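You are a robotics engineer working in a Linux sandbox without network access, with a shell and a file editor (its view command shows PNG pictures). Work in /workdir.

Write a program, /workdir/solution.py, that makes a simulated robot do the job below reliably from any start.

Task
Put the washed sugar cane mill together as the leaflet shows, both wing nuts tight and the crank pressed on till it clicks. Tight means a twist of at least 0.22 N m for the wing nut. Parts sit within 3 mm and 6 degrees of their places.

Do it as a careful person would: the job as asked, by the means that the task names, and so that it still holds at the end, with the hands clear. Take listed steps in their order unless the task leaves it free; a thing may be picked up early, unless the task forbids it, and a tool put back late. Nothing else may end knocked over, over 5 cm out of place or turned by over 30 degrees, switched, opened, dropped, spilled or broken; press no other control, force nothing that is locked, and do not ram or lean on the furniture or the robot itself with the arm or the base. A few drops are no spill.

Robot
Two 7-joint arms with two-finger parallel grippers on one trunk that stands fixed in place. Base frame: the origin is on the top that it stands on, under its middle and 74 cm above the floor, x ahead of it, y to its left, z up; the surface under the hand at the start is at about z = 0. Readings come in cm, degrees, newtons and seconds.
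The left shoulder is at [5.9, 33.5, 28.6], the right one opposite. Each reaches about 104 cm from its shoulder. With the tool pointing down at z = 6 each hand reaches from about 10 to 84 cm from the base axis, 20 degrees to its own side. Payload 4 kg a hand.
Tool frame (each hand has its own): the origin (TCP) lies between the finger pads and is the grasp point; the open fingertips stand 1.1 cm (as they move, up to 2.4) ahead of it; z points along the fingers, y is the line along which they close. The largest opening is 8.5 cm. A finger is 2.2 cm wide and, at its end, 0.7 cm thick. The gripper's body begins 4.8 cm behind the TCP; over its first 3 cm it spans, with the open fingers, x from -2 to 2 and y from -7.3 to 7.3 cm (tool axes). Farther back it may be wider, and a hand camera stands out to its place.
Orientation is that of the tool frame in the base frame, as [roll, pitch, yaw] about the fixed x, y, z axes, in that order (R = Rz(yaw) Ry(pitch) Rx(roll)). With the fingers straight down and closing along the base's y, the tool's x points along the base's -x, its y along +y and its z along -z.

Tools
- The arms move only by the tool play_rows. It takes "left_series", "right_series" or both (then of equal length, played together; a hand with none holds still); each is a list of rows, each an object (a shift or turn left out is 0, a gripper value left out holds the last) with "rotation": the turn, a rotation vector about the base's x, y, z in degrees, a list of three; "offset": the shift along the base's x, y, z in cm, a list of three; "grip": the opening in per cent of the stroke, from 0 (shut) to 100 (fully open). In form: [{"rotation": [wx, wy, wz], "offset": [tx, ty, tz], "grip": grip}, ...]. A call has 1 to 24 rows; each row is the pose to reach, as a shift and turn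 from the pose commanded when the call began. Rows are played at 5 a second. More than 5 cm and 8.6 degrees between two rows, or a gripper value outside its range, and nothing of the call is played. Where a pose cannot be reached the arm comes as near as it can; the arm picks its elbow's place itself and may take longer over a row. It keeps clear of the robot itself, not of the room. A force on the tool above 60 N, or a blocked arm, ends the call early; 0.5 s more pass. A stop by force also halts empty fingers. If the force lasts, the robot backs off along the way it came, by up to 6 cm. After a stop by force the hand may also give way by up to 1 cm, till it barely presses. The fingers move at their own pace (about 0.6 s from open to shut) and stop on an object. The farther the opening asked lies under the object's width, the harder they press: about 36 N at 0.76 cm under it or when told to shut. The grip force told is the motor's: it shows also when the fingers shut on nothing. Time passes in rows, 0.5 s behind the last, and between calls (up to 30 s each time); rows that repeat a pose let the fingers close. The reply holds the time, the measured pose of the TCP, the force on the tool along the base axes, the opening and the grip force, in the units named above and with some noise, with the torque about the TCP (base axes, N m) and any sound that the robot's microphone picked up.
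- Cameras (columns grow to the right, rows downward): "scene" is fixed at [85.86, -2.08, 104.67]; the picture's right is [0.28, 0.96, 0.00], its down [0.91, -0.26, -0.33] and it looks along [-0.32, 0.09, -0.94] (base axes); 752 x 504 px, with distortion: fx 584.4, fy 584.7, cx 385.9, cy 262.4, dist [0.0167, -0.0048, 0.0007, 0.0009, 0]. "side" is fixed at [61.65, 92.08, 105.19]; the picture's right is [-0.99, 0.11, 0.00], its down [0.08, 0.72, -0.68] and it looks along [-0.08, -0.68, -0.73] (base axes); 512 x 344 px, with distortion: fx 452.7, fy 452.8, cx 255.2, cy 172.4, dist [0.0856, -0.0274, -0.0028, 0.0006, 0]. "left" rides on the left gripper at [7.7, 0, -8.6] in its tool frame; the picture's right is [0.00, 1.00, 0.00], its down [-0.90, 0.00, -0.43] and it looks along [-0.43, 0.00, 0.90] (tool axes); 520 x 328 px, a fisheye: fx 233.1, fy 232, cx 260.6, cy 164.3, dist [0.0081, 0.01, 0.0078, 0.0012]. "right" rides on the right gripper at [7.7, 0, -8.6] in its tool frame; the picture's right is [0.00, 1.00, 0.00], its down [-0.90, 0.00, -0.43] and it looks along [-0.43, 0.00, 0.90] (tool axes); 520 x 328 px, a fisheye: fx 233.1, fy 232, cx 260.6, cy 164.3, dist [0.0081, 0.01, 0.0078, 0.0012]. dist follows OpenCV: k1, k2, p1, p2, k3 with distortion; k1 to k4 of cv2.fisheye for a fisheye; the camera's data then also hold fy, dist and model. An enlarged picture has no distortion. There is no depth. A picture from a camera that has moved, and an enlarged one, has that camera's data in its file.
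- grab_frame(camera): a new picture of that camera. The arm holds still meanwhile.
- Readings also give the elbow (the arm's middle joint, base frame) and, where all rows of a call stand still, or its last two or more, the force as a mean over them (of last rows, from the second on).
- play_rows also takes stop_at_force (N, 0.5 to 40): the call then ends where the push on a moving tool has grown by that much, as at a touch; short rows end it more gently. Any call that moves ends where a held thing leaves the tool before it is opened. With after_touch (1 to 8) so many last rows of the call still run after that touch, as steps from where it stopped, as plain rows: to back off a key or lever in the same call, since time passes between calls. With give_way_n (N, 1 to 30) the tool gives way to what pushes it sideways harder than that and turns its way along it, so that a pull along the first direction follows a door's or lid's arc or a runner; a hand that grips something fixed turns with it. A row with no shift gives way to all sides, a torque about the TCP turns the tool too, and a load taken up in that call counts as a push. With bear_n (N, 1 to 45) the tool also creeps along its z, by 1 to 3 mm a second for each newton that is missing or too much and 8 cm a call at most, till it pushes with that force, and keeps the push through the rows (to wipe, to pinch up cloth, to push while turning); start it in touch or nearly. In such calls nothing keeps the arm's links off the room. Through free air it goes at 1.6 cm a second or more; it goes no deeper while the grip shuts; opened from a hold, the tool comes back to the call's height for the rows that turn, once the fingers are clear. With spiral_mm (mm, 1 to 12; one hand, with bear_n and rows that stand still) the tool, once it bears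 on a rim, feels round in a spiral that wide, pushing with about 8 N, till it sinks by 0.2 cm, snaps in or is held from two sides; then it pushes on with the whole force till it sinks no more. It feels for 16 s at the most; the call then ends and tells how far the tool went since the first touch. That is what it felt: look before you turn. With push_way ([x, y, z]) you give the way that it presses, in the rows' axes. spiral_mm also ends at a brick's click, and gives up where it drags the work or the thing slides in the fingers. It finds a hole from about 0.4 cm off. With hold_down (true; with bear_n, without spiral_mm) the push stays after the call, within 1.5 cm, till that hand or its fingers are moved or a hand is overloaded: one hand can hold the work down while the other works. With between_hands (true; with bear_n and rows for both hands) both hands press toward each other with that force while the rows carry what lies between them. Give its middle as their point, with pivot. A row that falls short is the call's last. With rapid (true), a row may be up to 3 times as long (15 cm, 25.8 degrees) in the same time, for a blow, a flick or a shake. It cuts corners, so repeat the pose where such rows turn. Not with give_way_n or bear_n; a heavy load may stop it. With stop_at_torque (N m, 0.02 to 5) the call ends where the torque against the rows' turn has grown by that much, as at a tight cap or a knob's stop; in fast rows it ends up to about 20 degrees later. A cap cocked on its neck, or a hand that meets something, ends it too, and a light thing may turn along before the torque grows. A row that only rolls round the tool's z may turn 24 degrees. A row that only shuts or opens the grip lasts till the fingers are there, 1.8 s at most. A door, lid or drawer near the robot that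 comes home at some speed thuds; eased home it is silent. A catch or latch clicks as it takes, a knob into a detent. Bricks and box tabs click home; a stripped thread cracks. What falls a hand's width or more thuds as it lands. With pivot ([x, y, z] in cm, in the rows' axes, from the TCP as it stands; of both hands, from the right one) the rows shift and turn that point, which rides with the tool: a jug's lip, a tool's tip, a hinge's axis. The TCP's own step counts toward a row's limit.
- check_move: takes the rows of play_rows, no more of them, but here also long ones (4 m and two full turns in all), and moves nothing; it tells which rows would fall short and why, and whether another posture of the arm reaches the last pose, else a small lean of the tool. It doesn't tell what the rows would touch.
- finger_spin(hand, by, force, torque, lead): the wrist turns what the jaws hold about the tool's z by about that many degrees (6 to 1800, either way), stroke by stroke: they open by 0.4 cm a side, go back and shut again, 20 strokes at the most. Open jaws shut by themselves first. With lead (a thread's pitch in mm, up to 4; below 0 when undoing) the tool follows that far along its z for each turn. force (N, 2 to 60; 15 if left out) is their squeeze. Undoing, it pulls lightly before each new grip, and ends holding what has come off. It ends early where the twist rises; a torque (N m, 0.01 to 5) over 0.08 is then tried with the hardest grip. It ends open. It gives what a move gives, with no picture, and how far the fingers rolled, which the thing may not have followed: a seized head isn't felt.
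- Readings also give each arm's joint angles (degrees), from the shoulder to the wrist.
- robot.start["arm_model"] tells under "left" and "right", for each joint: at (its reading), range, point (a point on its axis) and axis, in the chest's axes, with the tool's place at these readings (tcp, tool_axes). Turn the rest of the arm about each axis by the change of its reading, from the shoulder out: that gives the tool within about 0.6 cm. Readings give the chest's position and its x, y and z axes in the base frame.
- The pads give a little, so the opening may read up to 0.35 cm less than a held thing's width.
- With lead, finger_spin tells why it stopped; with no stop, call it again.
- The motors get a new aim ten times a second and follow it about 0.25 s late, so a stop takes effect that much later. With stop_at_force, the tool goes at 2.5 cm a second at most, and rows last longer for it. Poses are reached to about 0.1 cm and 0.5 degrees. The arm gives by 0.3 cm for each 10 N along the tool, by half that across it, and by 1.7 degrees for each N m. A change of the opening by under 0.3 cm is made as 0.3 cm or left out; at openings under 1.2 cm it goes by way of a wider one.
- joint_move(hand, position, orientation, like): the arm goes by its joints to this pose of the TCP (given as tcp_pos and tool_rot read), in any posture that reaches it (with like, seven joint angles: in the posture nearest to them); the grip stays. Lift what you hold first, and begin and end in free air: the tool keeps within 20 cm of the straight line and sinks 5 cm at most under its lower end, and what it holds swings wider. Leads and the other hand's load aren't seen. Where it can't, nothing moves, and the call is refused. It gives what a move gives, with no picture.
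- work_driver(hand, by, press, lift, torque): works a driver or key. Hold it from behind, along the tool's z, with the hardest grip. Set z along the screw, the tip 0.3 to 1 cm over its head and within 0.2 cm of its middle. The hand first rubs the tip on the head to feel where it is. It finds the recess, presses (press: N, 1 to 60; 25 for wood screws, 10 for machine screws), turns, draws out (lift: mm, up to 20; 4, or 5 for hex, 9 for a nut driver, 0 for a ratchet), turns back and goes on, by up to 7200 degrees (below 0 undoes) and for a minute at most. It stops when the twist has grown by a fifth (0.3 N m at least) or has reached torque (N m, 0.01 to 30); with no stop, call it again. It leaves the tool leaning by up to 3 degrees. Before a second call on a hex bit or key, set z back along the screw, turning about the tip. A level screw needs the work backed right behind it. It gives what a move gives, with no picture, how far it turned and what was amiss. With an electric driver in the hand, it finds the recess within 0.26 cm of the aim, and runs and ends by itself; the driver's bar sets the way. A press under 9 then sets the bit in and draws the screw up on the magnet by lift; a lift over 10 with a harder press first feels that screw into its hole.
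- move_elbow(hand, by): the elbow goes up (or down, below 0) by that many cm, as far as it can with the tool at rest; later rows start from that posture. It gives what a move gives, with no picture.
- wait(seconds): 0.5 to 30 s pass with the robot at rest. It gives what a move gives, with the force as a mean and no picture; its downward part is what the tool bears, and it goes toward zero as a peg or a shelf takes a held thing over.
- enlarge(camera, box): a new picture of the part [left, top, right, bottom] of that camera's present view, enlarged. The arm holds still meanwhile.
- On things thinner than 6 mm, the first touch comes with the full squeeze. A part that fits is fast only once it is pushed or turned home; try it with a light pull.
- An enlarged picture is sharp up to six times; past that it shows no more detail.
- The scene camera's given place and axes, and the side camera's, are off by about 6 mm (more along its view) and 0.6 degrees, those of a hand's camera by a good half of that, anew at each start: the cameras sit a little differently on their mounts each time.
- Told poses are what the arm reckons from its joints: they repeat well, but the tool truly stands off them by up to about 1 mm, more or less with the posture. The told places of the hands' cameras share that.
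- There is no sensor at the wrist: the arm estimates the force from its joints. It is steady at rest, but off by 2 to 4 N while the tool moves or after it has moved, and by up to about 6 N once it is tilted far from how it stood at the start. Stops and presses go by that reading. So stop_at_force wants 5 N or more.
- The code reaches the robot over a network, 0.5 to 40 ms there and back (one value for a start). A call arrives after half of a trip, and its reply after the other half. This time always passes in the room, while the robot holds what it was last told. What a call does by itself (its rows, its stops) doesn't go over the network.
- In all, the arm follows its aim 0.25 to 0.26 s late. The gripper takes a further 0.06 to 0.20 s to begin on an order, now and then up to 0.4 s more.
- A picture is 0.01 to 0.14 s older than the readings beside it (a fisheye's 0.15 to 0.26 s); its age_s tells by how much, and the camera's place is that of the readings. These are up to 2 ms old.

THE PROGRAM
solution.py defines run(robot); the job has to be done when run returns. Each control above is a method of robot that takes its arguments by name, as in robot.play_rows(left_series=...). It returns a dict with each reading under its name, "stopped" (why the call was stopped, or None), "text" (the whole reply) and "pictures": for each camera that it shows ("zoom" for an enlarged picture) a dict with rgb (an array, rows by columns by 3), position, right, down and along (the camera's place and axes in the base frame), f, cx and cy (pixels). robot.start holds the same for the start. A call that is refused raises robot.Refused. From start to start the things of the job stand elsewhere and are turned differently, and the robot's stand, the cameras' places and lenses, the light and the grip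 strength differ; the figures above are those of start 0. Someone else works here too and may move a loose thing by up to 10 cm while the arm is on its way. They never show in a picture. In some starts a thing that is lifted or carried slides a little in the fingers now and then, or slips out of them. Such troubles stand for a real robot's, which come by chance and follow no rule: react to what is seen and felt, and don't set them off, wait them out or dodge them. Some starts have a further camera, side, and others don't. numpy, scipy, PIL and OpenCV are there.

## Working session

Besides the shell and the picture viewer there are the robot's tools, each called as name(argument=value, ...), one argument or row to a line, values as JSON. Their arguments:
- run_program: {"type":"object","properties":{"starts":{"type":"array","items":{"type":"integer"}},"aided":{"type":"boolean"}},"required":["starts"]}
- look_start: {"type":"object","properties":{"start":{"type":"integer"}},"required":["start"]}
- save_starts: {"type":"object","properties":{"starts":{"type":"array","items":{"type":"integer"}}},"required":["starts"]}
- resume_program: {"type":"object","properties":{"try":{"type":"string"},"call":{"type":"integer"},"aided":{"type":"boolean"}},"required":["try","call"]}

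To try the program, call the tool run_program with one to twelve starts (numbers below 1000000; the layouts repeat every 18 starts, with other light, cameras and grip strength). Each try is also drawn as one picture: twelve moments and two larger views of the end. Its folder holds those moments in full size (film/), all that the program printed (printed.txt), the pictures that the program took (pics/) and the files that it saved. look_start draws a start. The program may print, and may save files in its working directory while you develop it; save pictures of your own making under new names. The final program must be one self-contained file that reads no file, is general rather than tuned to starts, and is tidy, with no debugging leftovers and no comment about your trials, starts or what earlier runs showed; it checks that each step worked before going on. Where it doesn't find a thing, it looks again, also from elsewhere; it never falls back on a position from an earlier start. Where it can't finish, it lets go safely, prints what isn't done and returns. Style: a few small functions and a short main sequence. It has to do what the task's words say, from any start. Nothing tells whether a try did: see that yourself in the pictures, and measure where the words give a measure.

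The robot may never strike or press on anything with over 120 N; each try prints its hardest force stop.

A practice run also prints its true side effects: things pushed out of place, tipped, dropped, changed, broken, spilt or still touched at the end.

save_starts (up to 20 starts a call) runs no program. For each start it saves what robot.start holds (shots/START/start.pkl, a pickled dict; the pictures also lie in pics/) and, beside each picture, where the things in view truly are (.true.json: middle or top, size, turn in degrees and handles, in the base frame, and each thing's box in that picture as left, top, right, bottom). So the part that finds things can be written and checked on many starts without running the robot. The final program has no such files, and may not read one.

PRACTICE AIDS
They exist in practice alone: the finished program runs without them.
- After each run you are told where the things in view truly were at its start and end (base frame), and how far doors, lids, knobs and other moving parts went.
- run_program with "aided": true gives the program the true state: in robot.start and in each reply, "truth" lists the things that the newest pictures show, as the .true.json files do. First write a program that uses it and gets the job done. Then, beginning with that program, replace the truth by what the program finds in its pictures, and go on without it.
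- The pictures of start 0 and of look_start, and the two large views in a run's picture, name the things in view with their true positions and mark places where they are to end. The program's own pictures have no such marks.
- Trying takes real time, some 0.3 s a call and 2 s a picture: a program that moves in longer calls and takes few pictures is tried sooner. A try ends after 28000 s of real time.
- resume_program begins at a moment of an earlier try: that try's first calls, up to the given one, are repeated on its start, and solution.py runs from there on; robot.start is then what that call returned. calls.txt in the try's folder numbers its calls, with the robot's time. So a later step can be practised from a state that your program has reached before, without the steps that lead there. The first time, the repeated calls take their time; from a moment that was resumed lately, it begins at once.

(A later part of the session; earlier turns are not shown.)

```bash
cd /workdir; ls; wc -l src/*; cat build.py; cat src/a_geometry.py src/b_shapes.py
```

```text
__pycache__
benches
build.py
dev_tail.py
dev_watch.py
devlib.py
explib.py
figs.py
fitframe.py
fitparts.py
frame_fit.pkl
lg.sh
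m_all.py
m_drop.py
m_nuts.py
m_pinch.py
meas.py
mkbench.py
mont.py
offline.py
old
pics
pics.py
runs
shots
solution.py
src
start0
stats.py
sum.sh
t_cal.py
t_drops.py
t_held.py
t_merit.py
t_parts.py
t_plan.py
t_shares.py
t_survey.py
t_tilts.py
t_tips.py
th.sh
tr.py
  221 src/a_geometry.py
  207 src/b_shapes.py
  268 src/c_vision.py
  157 src/d_arm.py
  299 src/e_bench.py
  194 src/f_plans.py
  196 src/g_handling.py
  225 src/h_steps.py
   58 src/i_main.py
 1825 total
"""build.py final | build.py dev MAIN.py [checkpoint.pkl]"""
import glob,sys,base64,zlib
src='\n\n'.join(open(f).read().rstrip('\n')+'\n' for f in sorted(glob.glob('/workdir/src/[a-z]_*.py')))
if sys.argv[1]=='dev':
    src+=open('/workdir/dev_tail.py').read()+open('/workdir/dev_watch.py').read()
    src+='\nBLOB = %r\n'%(base64.b64encode(zlib.compress(open(sys.argv[3],'rb').read())) if len(sys.argv)>3 else None)
    src+=open(sys.argv[2]).read()
    src+='''
def run(robot):
    robot = DEV['robot'] = Proxy(robot)
    bench = restore(robot, BLOB) if BLOB else Bench(robot)
    DEV['bench'] = bench
    try: dev_main(bench)
    except Exception as e: traceback.print_exc(file=_LOG); print(repr(e)); 'last' in DEV and say(show_last('crash'))
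    checkpoint(DEV['bench'], 'end'); say('cpu', time.process_time())
'''
open('/workdir/solution.py','w').write(src); compile(src,'solution.py','exec'); print(len(src.split('\n')),'lines')
import collections
import contextlib
import functools
import itertools

import cv2
import numpy as np
from scipy.sparse.csgraph import dijkstra
from scipy.spatial import ConvexHull
from scipy.spatial.transform import Rotation

# ---------------------------------------------------------------- poses (4 x 4, cm, degrees)

X, Y, Z = np.eye(3)


def unit(v):
    v = np.asarray(v, float)
    return v / np.linalg.norm(v, axis=-1, keepdims=True)


def shift(x=0.0, y=0.0, z=0.0):
    pose = np.eye(4)
    pose[:3, 3] = x, y, z
    return pose


def turn(rotvec):
    pose = np.eye(4)
    pose[:3, :3] = Rotation.from_rotvec(np.asarray(rotvec, float), degrees=True).as_matrix()
    return pose


def nudge(six):
    """The pose of a shift and a rotation vector."""
    return shift(*six[:3]) @ turn(six[3:])


def axes(origin, y, z):
    """The pose at origin with the given z axis and with its y axis nearest to y."""
    z = unit(z)
    x = unit(np.cross(y, z))
    pose = shift(*origin)
    pose[:3, :3] = np.c_[x, np.cross(z, x), z]
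    return pose


def flat(pose):
    """The nearest upright pose at height 0."""
    return axes(pose[:3, 3] * [1, 1, 0], pose[:3, 1], Z)


def inv(pose):
    return np.linalg.inv(pose)


def apply(pose, points):
    return np.asarray(points, float) @ pose[:3, :3].T + pose[:3, 3]


def rotvec_of(pose):
    return Rotation.from_matrix(pose[:3, :3]).as_rotvec(degrees=True)


def gap(a, b):
    """Distance and angle between two poses."""
    step = inv(a) @ b
    return np.linalg.norm(step[:3, 3]), np.linalg.norm(rotvec_of(step))


def between(a, b, step, angle):
    """Poses on the straight way from a to b, at most step and angle apart; b is the last."""
    length, rotation = gap(a, b)[0], rotvec_of(b @ inv(a))
    count = int(max(length / step, np.linalg.norm(rotation) / angle)) + 1
    poses = np.array([turn(rotation * k / count) @ a for k in range(1, count + 1)])
    poses[:, :3, 3] = np.linspace(a[:3, 3], b[:3, 3], count + 1)[1:]
    return list(poses)


def tilt_of(a, b):
    """The angle between two directions."""
    return np.degrees(np.arccos(np.clip(unit(a) @ unit(b), -1, 1)))


# ---------------------------------------------------------------- shapes made of convex solids

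MARK = 2


def box(xs, ys, zs, bevel=0.0):
    corners = np.array(list(itertools.product(sorted(xs), sorted(ys), sorted(zs))), float)
    if not bevel:
        return corners
    outward = np.sign(corners - corners.mean(0))
    arcs = unit([v for v in itertools.product((0, 1), repeat=3) if 0 < sum(v) < 3])
    return ((corners - outward * bevel)[:, None] + bevel * outward[:, None] * arcs).reshape(-1, 3)


def prism(outline, axis, span):
    """The outline, given in the two other axes, drawn out along one axis."""
    return np.vstack([np.insert(np.array(outline, float), axis, end, axis=1) for end in span])


def lathe(profile, axis=2, centre=(0.0, 0.0), sides=24):
    """A round body from (place along the axis, radius) pairs."""
    angle = np.arange(sides) * 2 * np.pi / sides
    ring = np.c_[np.cos(angle), np.sin(angle)] * 2 / (1 + np.cos(np.pi / sides))
    return np.vstack([np.insert(ring * radius + centre, axis, at, axis=1) for at, radius in profile])


def rounded(half_x, half_y, radius):
    """The outline of a rectangle with round corners."""
    return np.array([(np.sign(np.cos(middle)) * (half_x - radius) + radius * np.cos(middle + more),
                      np.sign(np.sin(middle)) * (half_y - radius) + radius * np.sin(middle + more))
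                     for middle in np.radians([45, 135, 225, 315]) for more in np.radians([-45, -15, 15, 45])])


def circle(centre, radius, axis):
    ring = lathe([(centre[axis], radius)], axis, np.delete(centre, axis), 12)
    return np.vstack([ring, ring[:1]])


class Shape:
    """A union of convex solids, with points strewn along its edges.

    Of a smooth solid only the outline counts as an edge. Marks are lines drawn on the
    surface, as (points, normal); they count only when seen from the front.
    """

    def __init__(self, sharp=(), smooth=(), marks=(), spacing=0.2):
        self.solids = [np.asarray(s, float) for s in (*sharp, *smooth)]
        self.planes, rows = [], []
        for index, corners in enumerate(self.solids):
            hull = ConvexHull(corners)
            self.planes.append(np.unique(hull.equations.round(6), axis=0))
            for face, side in np.argwhere(hull.neighbors > np.arange(len(hull.neighbors))[:, None]):
                n1, n2 = hull.equations[[face, hull.neighbors[face, side]], :3]
                if n1 @ n2 < 0.9999:
                    a, b = corners[np.delete(hull.simplices[face], side)]
                    rows += self._strew(a, b, n1, n2, index < len(sharp) and n1 @ n2 < 0.6, spacing)
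        rows = np.array(rows)
        self.all_planes = np.vstack(self.planes)
        self.first_plane = np.cumsum([0] + [len(p) for p in self.planes[:-1]])
        point, n1, n2 = rows[:, :3], rows[:, 6:9], rows[:, 9:12]
        rows = rows[(self.distance(point + 0.02 * n1 - 0.004 * n2) > 0)
                    & (self.distance(point + 0.02 * n2 - 0.004 * n1) > 0)]
        drawn = [row for line, normal in marks for a, b in zip(line, line[1:])
                 for row in self._strew(np.array(a, float), np.array(b, float), normal, normal, MARK, spacing)]
        self.edges = np.vstack([rows, *drawn])
        self.corners = np.vstack(self.solids)
        self.corners = self.corners[ConvexHull(self.corners).vertices]
        self.skin = np.vstack([self.edges[:, :3], self.corners])
        self.skin = self.skin[np.unique((self.skin / min(spacing, 0.3)).round(), axis=0, return_index=True)[1]]
        self.skin = np.vstack([self.skin, self.corners])
        self.low, self.high = self.corners.min(0), self.corners.max(0)
        self.centre = (self.low + self.high) / 2
        self.radius = np.linalg.norm(self.corners - self.centre, axis=1).max()

    @staticmethod
    def _strew(a, b, n1, n2, crease, spacing):
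        length = np.linalg.norm(b - a)
        count = max(1, round(length / spacing))
        return [np.r_[a + (b - a) * (k + 0.5) / count, (b - a) / length, n1, n2, crease, length / count / spacing]
                for k in range(count)]

    def distance(self, points):
        """A lower bound of each point's distance from the shape; below 0 inside."""
        heights = points @ self.all_planes[:, :3].T + self.all_planes[:, 3]
        return np.maximum.reduceat(heights, self.first_plane, axis=1).min(1)

    def entry(self, eye, points, margin=0.0):
        """At what share of the way from eye to each point the shape, grown by margin, begins; inf if not."""
        height = self.all_planes[:, :3] @ eye + self.all_planes[:, 3] - margin
        slope = (points - eye) @ self.all_planes[:, :3].T
        crossing = -height / np.where(np.abs(slope) < 1e-9, 1e-9, slope)
        enter = np.maximum.reduceat(np.where(slope <= -1e-9, crossing, 0), self.first_plane, axis=1)
        leave = np.minimum.reduceat(np.where(slope > -1e-9, crossing, np.inf), self.first_plane, axis=1)
        return np.where(enter < leave, enter, np.inf).min(1)

    def top(self, pose):
        """Some points on the faces that look up when the shape has this pose."""
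        corners, back = apply(pose, self.corners), inv(pose)
        below = np.random.default_rng(0).uniform(corners.min(0), corners.max(0), (400, 3))
        eye = apply(back, 500 * Z)
        rays = apply(back, below) - eye
        share = self.entry(eye, eye + rays)
        points = eye + rays[share < 2] * share[share < 2, None]
        return points[self.distance(points + 0.05 * back[:3, 2]) > 0.04][:50]

    def seen_edges(self, eye, most=None):
        """The edge points in view from eye, their directions and their shares of the length."""
        sight, least = unit(eye - self.edges[:, :3]), 0.6 * (self.edges[:, 12] == MARK)
        front1 = np.einsum('ij,ij->i', sight, self.edges[:, 6:9]) > least
        front2 = np.einsum('ij,ij->i', sight, self.edges[:, 9:12]) > least
        rows = self.edges[(front1 != front2) | (front1 & (self.edges[:, 12] > 0))]
        if most and len(rows) > most:
            rows = rows[np.linspace(0, len(rows) - 1, most).astype(int)]
        rows = rows[self.entry(eye, rows[:, :3], -0.01) > 1]
        return rows[:, :3], rows[:, 3:6], rows[:, 13]


def clearance(these, those, enough=3.0):
    """The least distance between two lists of (shape, pose), but no more than enough."""
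    least = enough
    for (a, pose_a), (b, pose_b) in itertools.product(these, those):
        if np.linalg.norm(apply(pose_a, a.centre) - apply(pose_b, b.centre)) < a.radius + b.radius + least:
            step = inv(pose_b) @ pose_a
            for one, other, place in ((a, b, step), (b, a, inv(step))):
                points = apply(place, one.skin)
                points = points[((points > other.low - least) & (points < other.high + least)).all(1)]
                least = min(least, other.distance(points).min()) if len(points) else least
    return least


def lowest(shape, pose):
    return apply(pose, shape.corners)[:, 2].min()


def grounded(shape, pose):
    """The pose, raised or lowered so that the shape touches the table."""
    return shift(z=-lowest(shape, pose)) @ pose
# ---------------------------------------------------------------- the shapes of the things

SIDES = (-1, 1)
AXIS_Y = 3.77
PAN_Y = -0.25
POST_X = 5.21
STUDS = [(side * POST_X, AXIS_Y - side * 1.91) for side in SIDES]
BOARD_TOP = 0.8
CARD = shift(y=-9.5, z=0.3) @ turn(X * 60)


def frame_shape():
    """The origin is under the middle of the base; x runs along the rollers and y to the back."""
    sharp, smooth = [], [box((-7.5, 7.5), (-9.25, 9.25), (0.3, 1.3), 0.22)]
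    for side, stud in zip(SIDES, STUDS):
        post = (side * 4.32, side * 6.1)
        for half in SIDES:
            def y(*offsets):
                return [AXIS_Y + half * offset for offset in offsets]
            smooth.append(box(post, y(1.22, 2.8), (1.3, 13.0), 0.13))
            sharp += [box(side * POST_X + face * np.array([0.33, 0.89]), y(0.84, 1.36), (1.3, 13.0)) for face in SIDES]
            smooth.append(prism(list(zip(y(0.84, 0.73, 0.73, 0.84), (6.37, 5.95, 1.3, 1.3))), 0, post))
            smooth.append(prism(list(zip(y(0.73, 0.42, 0.42, 0.73), (5.95, 5.64, 1.3, 1.3))), 0, post))
            smooth.append(prism(list(zip(y(0.42, 0.0, 0.0, 0.42), (5.64, 5.53, 1.3, 1.3))), 0, post))
        smooth.append(prism([(AXIS_Y + half * reach, z) for half in SIDES for reach, z in ((4.6, 1.25), (2.8, 5.3))],
                            0, post))
        smooth.append(lathe([(12.9, 0.3), (15.1, 0.3), (15.2, 0.2)], 2, stud, 16))
        smooth.append(box((-2.92, 2.92), (PAN_Y + side * 7.7, PAN_Y + side * 8.3), (1.2, 2.08), 0.08))
        smooth.append(box((side * 4.3, side * 4.9), (-7.2, -4.8), (1.2, 2.08), 0.08))
    return Shape(sharp, smooth, spacing=0.25)


def pan_shape():
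    outer, inner = rounded(4.1, 7.5, 0.83), rounded(4.0, 7.4, 0.73)
    walls = [prism([outer[k - 1], outer[k], inner[k], inner[k - 1]], 2, (0.4, 2.2)) for k in range(len(outer))]
    ribs = [box((side * 3.35, side * 4.05), (-3.5 + half * 0.21, -3.5 + half * 0.49), (0.3, 2.2))
            for side in SIDES for half in SIDES]
    floor = np.vstack([prism(outer, 2, (0.41,)), prism(rounded(3.75, 7.15, 0.5), 2, (0.0,))])
    return Shape(walls + ribs, [floor], spacing=0.2)


def sieve_shape():
    """Its lowest row of holes tells which way is down."""
    holes = [(circle((x, side * 0.15, 0.55), 0.17, 1), side * Y) for x in np.linspace(-2.6, 2.6, 9) for side in SIDES]
    return Shape([box((-3.7, 3.7), (-0.15, 0.15), (0.0, 4.2))], marks=holes, spacing=0.1)


def roller_shape(radius, *shaft):
    return Shape([], [lathe([(-4.08, radius), (4.08, radius)], 0), *(lathe(piece, 0) for piece in shaft)], spacing=0.2)


def drive_shape():
    """The long end of the shaft tells this roller from the other, so its edges count more."""
    shape = roller_shape(1.98, [(-6.3, 0.75), (7.38, 0.75)], [(7.3, 0.58), (8.9, 0.58), (9.08, 0.45)])
    shape.edges[shape.edges[:, 0] > 6.6, -1] *= 4
    return shape


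def block_shape():
    across = np.linspace(-1, 1, 7)
    hollow = list(zip(across * 0.61, 1.6 - 0.27 * (1 - across ** 2)))
    slices = [prism([(y, end * z) for y, z in pair for end in SIDES], 0, (-0.9, 0.9)) for pair in zip(hollow, hollow[1:])]
    cheeks = [box((-0.9, 0.9), (side * 0.58, side * 0.8), (-1.6, 1.6), 0.07) for side in SIDES]
    ribs = [box((-0.29, 0.29), (side * 0.65, side * 1.19), (-1.6, 1.6), 0.07) for side in SIDES]
    return Shape([], slices + cheeks + ribs, spacing=0.08)


def plate_shape():
    lugs = [box((side * 4.4, side * 6.0), (-0.75, 0.75), (-1.5, 0.1)) for side in SIDES]
    holes = [(circle((x, y - AXIS_Y, 0.8), 0.4, 2), Z) for x, y in STUDS]
    return Shape([box((-6.6, 6.6), (-2.8, 2.8), (0.0, 0.8)), *lugs], marks=holes, spacing=0.2)


def nut_shape():
    wing = [(0.55, 0.23), (1.11, 0.42), (1.79, 1.41), (1.8, 1.62), (1.74, 2.02), (1.61, 2.18), (1.43, 2.23),
            (0.94, 2.13), (0.5, 1.2)]
    wings = [prism([(side * x, z) for x, z in wing], 1, (-0.175, 0.175)) for side in SIDES]
    return Shape([lathe([(0.0, 0.76), (1.23, 0.76)]), *wings], spacing=0.06)


def crank_shape():
    """The origin is the mouth of the bore, x is its axis and the arm hangs along -z."""
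    hub = lathe([(0.0, 1.2), (0.1, 1.3), (2.13, 1.3), (2.23, 1.2)], 0)
    handle = lathe([(2.13, 0.75), (2.33, 1.05), (2.68, 1.3), (8.1, 1.3), (8.45, 1.1), (8.65, 0.75)], 0, (0.0, -7.5))
    return Shape([], [hub, box((1.2, 2.02), (-0.88, 0.88), (-8.33, 0.0), 0.25), handle], spacing=0.15)


def board_shape(half_x, half_y, top, chocks, pegs=()):
    """A board with small chocks and pegs on it that reach up to top."""
    chocks = [box((x - 0.6, x + 0.6), (y - 0.38, y + 0.38), (0.7, top)) for x, y in chocks]
    pegs = [lathe([(0.7, 0.3), (top, 0.3)], 2, peg, 6) for peg in pegs]
    return Shape([box((-half_x, half_x), (-half_y, half_y), (0.0, BOARD_TOP))], chocks + pegs, spacing=0.5)


def leaflet_shape():
    return Shape([apply(CARD, box((-21, 21), (0, 30), (-0.3, 0))), box((-20, 20), (-9.2, 9.65), (0.0, 0.2))], spacing=0.7)


# ---------------------------------------------------------------- the shapes of the robot

WRIST = Shape([lathe([(-9.8, 3.75), (-12.0, 3.8), (-14.0, 4.6), (-36.0, 4.8)], sides=12),
               box((-5.5, -2.0), (-2, 2), (-11.7, -7.7)),
               prism([(6.3, -9.4), (9.0, -8.2), (10.1, -10.5), (7.3, -11.9), (3.5, -13.0), (3.5, -11.5)], 1, (-1.4, 1.4)),
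               box((3.5, 8.3), (-4.6, 4.6), (-16.2, -13.9))], spacing=0.6)
# The upper arm's shape widens, since the elbow wanders aside.
UPPER_ARM = Shape([np.vstack([lathe([(0.0, 5.2)], sides=8) * [1, 1.3, 1], lathe([(42.0, 7.0)], sides=8) * [1, 1.7, 1]])],
                  spacing=1.5)
FOREARM = Shape([lathe([(0.0, 5.5), (34.0, 5.5)], sides=8)], spacing=1.5)
COLUMN = Shape([lathe([(0.0, 5.0), (16.0, 5.0), (28.0, 6.5), (33.0, 5.0)], sides=10)], spacing=1.5)
MAST = Shape([box((-12, 5), (-4.5, 4.5), (0, 12)), lathe([(0.0, 3.5), (90.0, 3.5)], sides=8)], spacing=1.5)


def fingertip(width):
    """How far the fingertips stand ahead of the TCP at this opening."""
    return np.sqrt(5.75 ** 2 - (width / 2 - 0.57) ** 2) - 3.3


@functools.lru_cache(None)
def fingers_shape(width):
    half, tip = width / 2, fingertip(width)
    knuckle = np.array([5.5 + 0.7 * width / 8.5, -6.4 - 2.4 * width / 8.5])

    def link(a, b, half_x):
        return prism([end + (y, z) for end in map(np.array, (a, b)) for y, z in rounded(0.6, 0.6, 0.55)[::2]], 0,
                     (-half_x, half_x))

    finger = [box((-1.1, 1.1), (half, half + 0.7), (tip - 3.75, tip)),
              prism([(half + 0.6, tip - 0.4), (half + 1.3, tip - 1.5), (half + 1.3, tip - 4.2), (half + 0.6, tip - 4.2)],
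                    0, (-0.75, 0.75)),
              link((half + 0.65, tip - 4.3), (1.32, -7.75), 1.95),
              link((half + 0.65, tip - 4.3), (half + 2.45, tip - 4.9), 1.35),
              link((half + 2.45, tip - 4.9), knuckle, 1.35),
              link(knuckle, (3.0, -8.6), 1.35)]
    palm = prism([(-2.2, -5.0), (2.2, -5.0), (4.2, -8.3), (3.75, -10), (-3.75, -10), (-4.2, -8.3)], 0, (-2, 2))
    return Shape([*(solid * [1, side, 1] for solid in finger for side in SIDES), palm], spacing=0.4)


def gripper(pose, width):
    """The fingers and the wrist at this pose and opening, as a list of (shape, pose)."""
    return [(fingers_shape(round(float(np.clip(width, 0, 8.5)), 1)), pose), (WRIST, pose)]


# ---------------------------------------------------------------- the kinds of things

UPRIGHT = 0 * Z
TILTS = [tilt * apply(turn(Z * 360 * k / count), X) for tilt in range(0, 181, 20)
         for count in [max(1, round(18 * np.sin(np.radians(tilt))))] for k in range(count)]


class Kind:
    """A kind of thing: its shape, its colours, the ways it rests and the turns that leave it the same.

    wobble is by how many degrees it may be off a rest; rolls is the axis that it rolls about when it lies;
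    stands are the ways to set it down, if these aren't just its rests. Slants are all the ways it may lie
    when it leans on something low.
    """

    def __init__(self, name, shape, colours, rests=(UPRIGHT,), same=(), wobble=0.01, rolls=None, stands=None):
        self.name, self.shape, self.colours, self.wobble, self.rolls = name, shape, colours.split(), wobble, rolls
        self.same = [np.eye(4)] + [turn(rotvec) for rotvec in same]
        self.rests, self.stands, slants = ([grounded(shape, turn(rotvec) @ shift(*-shape.centre)) for rotvec in rotvecs]
                                           for rotvecs in (rests, stands or rests, TILTS))
        self.slants = [pose for pose in slants if self.middle(pose)[2] < self.middle(self.rests[0])[2] + 1.3]

    def middle(self, pose):
        return apply(pose, self.shape.centre)

    def can_roll(self, pose):
        return self.rolls is not None and abs(pose[2, :3] @ self.rolls) < 0.3

    def level(self, pose):
        """The pose of a lying round thing without its roll."""
        if not self.can_roll(pose):
            return pose
        up = pose[2, :3]
        return pose @ turn(self.rolls * -np.degrees(np.arctan(up @ np.roll(self.rolls, 1) / (up @ np.roll(self.rolls, 2)))))

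    def variants(self, pose):
        """The poses in which the thing is as good as at this one."""
        return [self.level(pose) @ same for same in self.same]

    def nearest(self, pose, like):
        """The variant of a pose that is turned most like another pose."""
        return min(self.variants(pose), key=lambda variant: gap(variant, like)[1])

    def gap(self, a, b):
        """Distance and angle between two poses of this kind."""
        return gap(self.nearest(a, self.level(b)), self.level(b))


ROLLS = [X * 12, X * -12, X * 25, X * -25]
FRAME = Kind('frame', frame_shape(), 'blue')
LEAFLET = Kind('leaflet', leaflet_shape(), 'light')
WIDE_BOARD = Kind('wide board', board_shape(13, 12, 1.8, itertools.product((2.9, 8.1), (-8.1, -6.9))), 'dark', same=[Z * 180])
LONG_BOARD = Kind('long board', board_shape(11.5, 15, 1.6, itertools.product((-3.9, 2.1), (2.0, 5.4, 9.4, 12.9)),
                                            [(7.6, -3.8), (7.6, -10.8)]), 'dark', same=[Z * 180])
PAN = Kind('juice pan', pan_shape(), 'light', wobble=2)
SIEVE = Kind('sieve', sieve_shape(), 'light', [UPRIGHT, X * 90], [Z * 180], stands=[X * 90])
LOWER = Kind('lower roller', roller_shape(1.95, [(-6.3, 0.75), (6.3, 0.75)]), 'light', same=[Z * 180, *ROLLS], rolls=X)
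DRIVE = Kind('drive roller', drive_shape(), 'light', same=ROLLS, rolls=X)
BLOCK = Kind('bearing block', block_shape(), 'warm', [UPRIGHT, Y * 90, X * 90, rotvec_of(turn(Y * 32) @ turn(X * 90))],
             np.eye(3) * 180, 0.3, stands=[UPRIGHT, Y * 90, X * 90])
PLATE = Kind('top plate', plate_shape(), 'blue', [UPRIGHT, X * 36, X * 180], [Z * 180], 2, stands=[UPRIGHT])
NUT = Kind('wing nut', nut_shape(), 'light', [UPRIGHT, X * 90, X * 121, X * 180, Y * 49], [Z * 180], 1, Z, [UPRIGHT, X * 90])
CRANK = Kind('crank', crank_shape(), 'blue warm', [X * 90, X * -90, Y * -80.3], wobble=1)
BOARDS = (LONG_BOARD, WIDE_BOARD)
PARTS = (PLATE, CRANK, BLOCK, BLOCK, PAN, DRIVE, LOWER, NUT, NUT, SIEVE)
```

```bash
cd /workdir; cat src/c_vision.py
```

```text
# ---------------------------------------------------------------- fitting shapes to pictures


class Picture:
    """An undistorted picture. Its pose is the told one with the camera's true mount."""

    def __init__(self, data, mount, screens=()):
        self.data, self.mount, self.screens = data, mount, list(screens)
        self.told = axes(data['position'], data['down'], data['along'])
        self.f, self.middle = data['f'], np.array([data['cx'], data['cy']])
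        self.size = np.array(data['rgb'].shape[1::-1])

    @property
    def pose(self):
        return self.told @ self.mount

    def channels(self):
        return (cv2.GaussianBlur(channel.astype(np.float32), (0, 0), 0.8) for channel in cv2.split(self.data['rgb']))

    def layers(self):
        """Brightness and two hues, in which edges show alike."""
        red, green, blue = self.channels()
        total = red + green + blue
        return cv2.merge([np.sqrt(total / 3 + 4) * 0.1, *((hue - green) * 1.5 / (total + 40) for hue in (blue, red))])

    def colours(self):
        """A mask for each class of colour."""
        red, green, blue = (channel + 12 for channel in self.channels())
        masks = {'blue': (blue > 1.2 * green) & (blue > 1.55 * red), 'warm': (red > 1.4 * blue) & (red > green),
                 'green': (green > 1.03 * np.maximum(red, blue)) & (green ** 2 > 1.3 * red * blue)}
        grey = ~(masks['blue'] | masks['warm'] | masks['green'])
        table = np.median(green[masks['green']]) if masks['green'].mean() > 0.02 else 130
        light = np.clip((green / table - 0.65) / 0.25, 0, 1).astype(np.float16)
        return {**masks, 'light': grey * light, 'dark': grey * (1 - light)}

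    def grain(self, point):
        """How many cm a pixel spans at this point."""
        return np.linalg.norm(self.pose[:3, 3] - point) / self.f

    def shrunk(self, scale):
        if scale >= 1:
            return self
        rgb = cv2.resize(self.data['rgb'], None, fx=scale, fy=scale, interpolation=cv2.INTER_AREA)
        cx, cy = (self.middle + 0.5) * scale - 0.5
        return Picture({**self.data, 'rgb': rgb, 'f': self.f * scale, 'cx': cx, 'cy': cy}, self.mount, self.screens)

    def cropped(self, points, margin):
        """The part of the picture that reaches by margin pixels beyond these points."""
        pixels = self.project(points)
        left, top = np.clip(pixels.min(0) - margin, 0, self.size - 100).astype(int)
        right, bottom = np.clip(pixels.max(0) + margin, (left + 100, top + 100), self.size).astype(int)
        rgb, (cx, cy) = self.data['rgb'][top:bottom, left:right], self.middle - (left, top)
        return Picture({**self.data, 'rgb': rgb, 'cx': cx, 'cy': cy}, self.mount, self.screens)

    def project(self, points, pose=None):
        local = apply(inv(self.pose if pose is None else pose), points)
        return local[..., :2] / np.maximum(local[..., 2:], 0.1) * self.f + self.middle

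    def on_level(self, pixels, height):
        """Where the rays of these pixels meet the level plane at that height."""
        rays = np.insert((np.asarray(pixels, float) - self.middle) / self.f, 2, 1.0, axis=-1) @ self.pose[:3, :3].T
        return self.pose[:3, 3] + rays * (height - self.pose[2, 3]) / np.minimum(rays[..., 2:], -1e-3)

    def holds(self, pixels, border=3):
        return ((pixels >= border) & (pixels < self.size - 1 - border)).all(-1)

    def covered(self, placed, margin=0):
        """A mask of the pixels that these (shape, pose) cover, wider by margin pixels."""
        mask = np.zeros(self.size[::-1], np.uint8)
        for shape, pose in placed:
            for solid in shape.solids:
                ahead = apply(inv(self.pose) @ pose, solid)[:, 2] > 0.5
                if ahead.sum() > 2:
                    outline = self.project(apply(pose, solid[ahead])).clip(-1e4, 1e4).round().astype(np.int32)
                    cv2.fillConvexPoly(mask, cv2.convexHull(outline), 1)
        return cv2.dilate(mask, np.ones((2 * int(margin) + 1,) * 2)) > 0

    def outline(self, shape, pose, most):
        """The edge points of a placed shape that face the camera: points, pixels, normals, weights."""
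        eye = self.pose[:3, 3]
        points, directions, weights = shape.seen_edges(apply(inv(pose), eye), most)
        world = apply(pose, points)
        pixels = self.project(world)
        along = self.project(apply(pose, points + 0.01 * directions)) - pixels
        length = np.linalg.norm(along, axis=1) + 1e-9
        weights = weights * np.minimum(1, length * np.linalg.norm(world - eye, axis=1) / (0.01 * self.f))
        return points, pixels, along[:, ::-1] * [1, -1] / length[:, None], weights

    def edges(self, shape, pose, screens=()):
        """The part of the outline that lies in the picture and behind no screen."""
        outline = self.outline(shape, pose, 1500)
        keep = self.holds(outline[1])
        for other, place in (*self.screens, *screens):
            back = inv(place)
            keep[keep] = other.entry(apply(back, self.pose[:3, 3]), apply(back @ pose, outline[0][keep]), 0.06) > 1
        return [column[keep] for column in outline]

    def match(self, pixels, normals, reach):
        """How far along its normal each edge point finds an edge, and how clear that edge is."""
        line = pixels[:, None] + np.arange(-reach - 2, reach + 3)[:, None] * normals[:, None]
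        aside = normals[:, None, ::-1] * [1, -1]
        profile = sum(cv2.remap(self.layers, (line + k * aside).astype(np.float32), None, cv2.INTER_LINEAR,
                                borderMode=cv2.BORDER_REPLICATE) for k in (-1.5, 0, 1.5)) / 3
        slope = np.linalg.norm(profile[:, 2:] - profile[:, :-2], axis=2)
        before, here, after = slope[:, :-2], slope[:, 1:-1], slope[:, 2:]
        steps = np.arange(-reach, reach + 1)
        merit = np.where((here >= before) & (here > after), here, 0) * np.exp(-0.7 * (steps / reach) ** 2)
        row, best = np.arange(len(pixels)), merit.argmax(1)
        a, b, c = before[row, best], here[row, best], after[row, best]
        offset = steps[best] + np.clip(0.5 * (a - c) / np.minimum(a - 2 * b + c, -1e-9), -0.5, 0.5)
        return offset, np.clip((b - 0.02) / 0.06, 0, 1) * (merit[row, best] > 0)


def fit(scene, spread, reaches, start=0.0):
    """Finds the numbers that lay shapes on the edges in pictures.

    scene(numbers) lists (picture, camera pose, shape, shape pose, screens); spread holds the expected
    size of each number. Returns the numbers and, for each entry, the share of edges that it confirms.
    """
    spread = np.asarray(spread, float)
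    scaled = start / spread
    for reach in reaches:
        found = []
        for picture, camera, shape, pose, screens in scene(scaled * spread):
            back = picture.pose @ inv(camera)
            points, pixels, normals, weights = picture.edges(shape, back @ pose, screens)
            offset, clear = picture.match(pixels, normals, reach) if len(points) else (weights, weights)
            found.append((points, normals, (pixels * normals).sum(1) + offset, weights, clear))
        weights, clear = (np.concatenate([entry[k] for entry in found]) for k in (3, 4))

        def misses(trial):
            return np.concatenate([(picture.project(apply(pose, points), camera) * normals).sum(1) - goal
                                   for (picture, camera, _, pose, _), (points, normals, goal, _, _)
                                   in zip(scene(trial * spread), found)])

        left = misses(scaled)
        slopes = np.array([misses(scaled + step) - left for step in np.eye(len(spread)) * 0.01]).T * 100
        for width in np.maximum(0.7, reach * np.array([1.0, 0.6, 0.4, 0.3, 0.3])):
            trust = weights * clear / (1 + (left / width) ** 2) ** 2 / (width + 1) ** 2
            step = -np.linalg.solve(slopes.T @ (slopes * trust[:, None]) + np.eye(len(spread)),
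                                    slopes.T @ (trust * left) + scaled)
            scaled, left = scaled + step, left + slopes @ step
    ends = np.cumsum([len(entry[0]) for entry in found])[:-1]
    confirmed = np.split(weights * clear / (1 + (left / 1.5) ** 4), ends)
    return scaled * spread, [part.sum() / (whole.sum() + 8) for part, whole in zip(confirmed, np.split(weights, ends))]


def moved(shape, pose, six, pivot=None):
    """The pose shifted along the axes of the pivot and turned about them; by default it is the shape's middle."""
    pivot = shift(*apply(pose, shape.centre)) if pivot is None else pivot
    return pivot @ nudge(six) @ inv(pivot) @ pose


def refine(pictures, shape, pose, spread, screens, doubt, pivot=None):
    """The pose, within about doubt cm of the given one, at which the shape best fits the pictures.

    Also returns the share of its edges that the worst of the pictures confirms.
    """
    middle, results = apply(pose, shape.centre), []
    pictures = [picture.cropped(apply(pose, shape.corners), (2 + 4 * doubt) / picture.grain(middle)) for picture in pictures]
    finest = min(picture.grain(middle) for picture in pictures)
    levels = [[picture.shrunk(picture.grain(middle) / grain) for picture in pictures]
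              for grain in (*[doubt / k for k in (4, 10, 25) if doubt / k > 1.4 * finest], finest)]
    for first in range(min(2, len(levels))):
        six = np.zeros(6)
        for level in levels[first:]:
            six, shares = fit(lambda n: [(p, p.pose, shape, moved(shape, pose, n, pivot), screens) for p in level],
                              spread, (5, 4, 3, 2), six)
        results.append((moved(shape, pose, six, pivot), min(shares)))
    return max(results, key=lambda result: result[1])


def at_rest(pictures, kind, pose, screens, doubt):
    """Like refine, for a thing that rests on the table or on a board."""
    roll, way = kind.wobble, X
    if kind.can_roll(pose):
        roll, way = 12, pose[:3, :3] @ kind.rolls
    spread = [doubt, doubt, 0.02 + 0.05 * kind.wobble, roll, kind.wobble, 5]
    return refine(pictures, kind.shape, pose, spread, screens, doubt, axes(kind.middle(pose), np.cross(Z, way), Z))


def leaning(pictures, kind, pose, screens, doubt):
    """Like refine, for a thing that may lean on something."""
    return refine(pictures, kind.shape, pose, [doubt, doubt, 0.6, 12, 12, 8], screens, doubt + 0.3)


# ---------------------------------------------------------------- searching pictures for shapes

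class Clues:
    """Small maps of where a picture shows the colours of a kind, and edges in eight directions."""

    def __init__(self, picture, kind, area, cell, hidden):
        scale = min(1.0, picture.grain(area) * 20 / kind.shape.radius)
        self.picture, self.kind = picture.shrunk(scale), kind
        self.half = int(cell / self.picture.grain(area)) + 1
        free, colour = (cv2.resize(mask.astype(np.float32), None, fx=scale, fy=scale, interpolation=cv2.INTER_AREA)
                        for mask in (~hidden, sum(picture.colours[name] for name in kind.colours) * ~hidden))
        dx, dy = (cv2.Sobel(self.picture.layers, cv2.CV_32F, *order, scale=0.25) for order in ((1, 0), (0, 1)))
        side = 2 * self.half + 1
        maps = np.zeros((10, *np.add(free.shape, 2 * side)), np.float32)
        maps[9] = 1
        inner = maps[:, side:-side, side:-side]
        inner[8], inner[9] = colour, 1 - free
        for k, angle in enumerate(np.arange(8, dtype=np.float32) * np.pi / 8):
            across, along = (np.linalg.norm(dx * np.cos(a) + dy * np.sin(a), axis=2) for a in (angle, angle + np.pi / 2))
            inner[k] = cv2.GaussianBlur(np.clip((across - 1.2 * along - 0.015) / 0.06, 0, 1) * free, (0, 0), 0.8)
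        self.windows = np.lib.stride_tricks.sliding_window_view(maps, (side, side), (1, 2))

    def mean(self, layer, pixels):
        """The mean of a map over the pixels, for every shift of them within the cell."""
        column, row = np.clip(pixels.round().astype(int) + self.half + 1, 0, np.array(self.windows.shape[2:0:-1]) - 1).T
        return self.windows[layer, row, column].sum(0) / max(len(row), 1)

    def likeness(self, pose, top):
        """How like the thing the picture is, for every shift from this pose within the cell."""
        picture, shape = self.picture, self.kind.shape
        pixels, normals = picture.outline(shape, pose, 70)[1:3]
        direction = np.round(np.arctan2(normals[:, 1], normals[:, 0]) * 8 / np.pi).astype(int) % 8
        around = np.vstack([pixels + 2.5 * normals, pixels - 2.5 * normals])
        eye, far = (apply(inv(pose), p) for p in (picture.pose[:3, 3], picture.on_level(around, -20.0)))
        around = around[shape.entry(eye, far, picture.grain(pose[:3, 3])) > 1]
        inside = picture.project(apply(pose, top))
        seen = 1 - 0.6 * self.mean(9, inside)
        filled = self.mean(8, inside) - 1.3 * self.mean(8, around)
        return filled * (0.5 * seen + self.mean(direction, pixels)) / seen ** 2

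    def best_shift(self, pose, top):
        likeness, middle = self.likeness(pose, top), self.kind.middle(pose)
        peak = np.unravel_index(likeness.argmax(), likeness.shape)
        there = self.picture.on_level(self.picture.project(middle) + peak[::-1] - self.half, middle[2])
        return likeness[peak], shift(*(there - middle)) @ pose

    def search(self, spots, rests, count):
        """The likeliest rough poses of the thing near the spots, in any of these rests and turned any way."""
        kind, best = self.kind, []
        spots = [spot for spot in spots if self.mean(8, self.picture.project([spot])).sum() > 0.1 * min(self.half, 15) ** 2]
        hits = [self.best_shift(shift(*spot) @ turn(Z * yaw) @ rest, top)
                for rest in rests for top in [kind.shape.top(rest)] for spot in spots for yaw in range(0, 360, 8)]
        for likeness, pose in sorted(hits, key=lambda hit: -hit[0])[:200]:
            new = all(np.any(np.array(kind.gap(pose, other)) > (0.2 * kind.shape.radius, 15)) for other in best)
            if new and likeness > 0.15 and len(best) < count:
                best.append(pose)
        return best


def mosaic(tiles):
    """One picture's data from enlarged parts of the same view."""
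    f = tiles[0]['f']
    corners = np.array([(np.array(corner) - (tile['cx'], tile['cy'])) * f / tile['f']
                        for tile in tiles for corner in ((0, 0), tile['rgb'].shape[1::-1])])
    low = corners.min(0)
    width, height = (corners.max(0) - low).astype(int)
    rgb = np.zeros((height, width, 3), np.uint8)
    for tile in tiles:
        k = f / tile['f']
        cv2.warpAffine(tile['rgb'], np.c_[k * np.eye(2), -k * np.array([tile['cx'], tile['cy']]) - low], (width, height),
                       rgb, cv2.INTER_LINEAR, cv2.BORDER_TRANSPARENT)
    return {**tiles[0], 'rgb': rgb, 'cx': -low[0], 'cy': -low[1]}


def table_outline(picture):
    """The outline of the green table top, as far as the picture shows it."""
    green = cv2.morphologyEx(picture.colours['green'].astype(np.uint8), cv2.MORPH_OPEN, np.ones((7, 7)))
    patches = cv2.findContours(green, cv2.RETR_EXTERNAL, cv2.CHAIN_APPROX_SIMPLE)[0]
    large = [patch for patch in patches if cv2.contourArea(patch) > 0.15 * max(map(cv2.contourArea, patches))]
    return picture.on_level(cv2.convexHull(np.vstack(large))[:, 0], 0.0)[:, :2].astype(np.float32)
```

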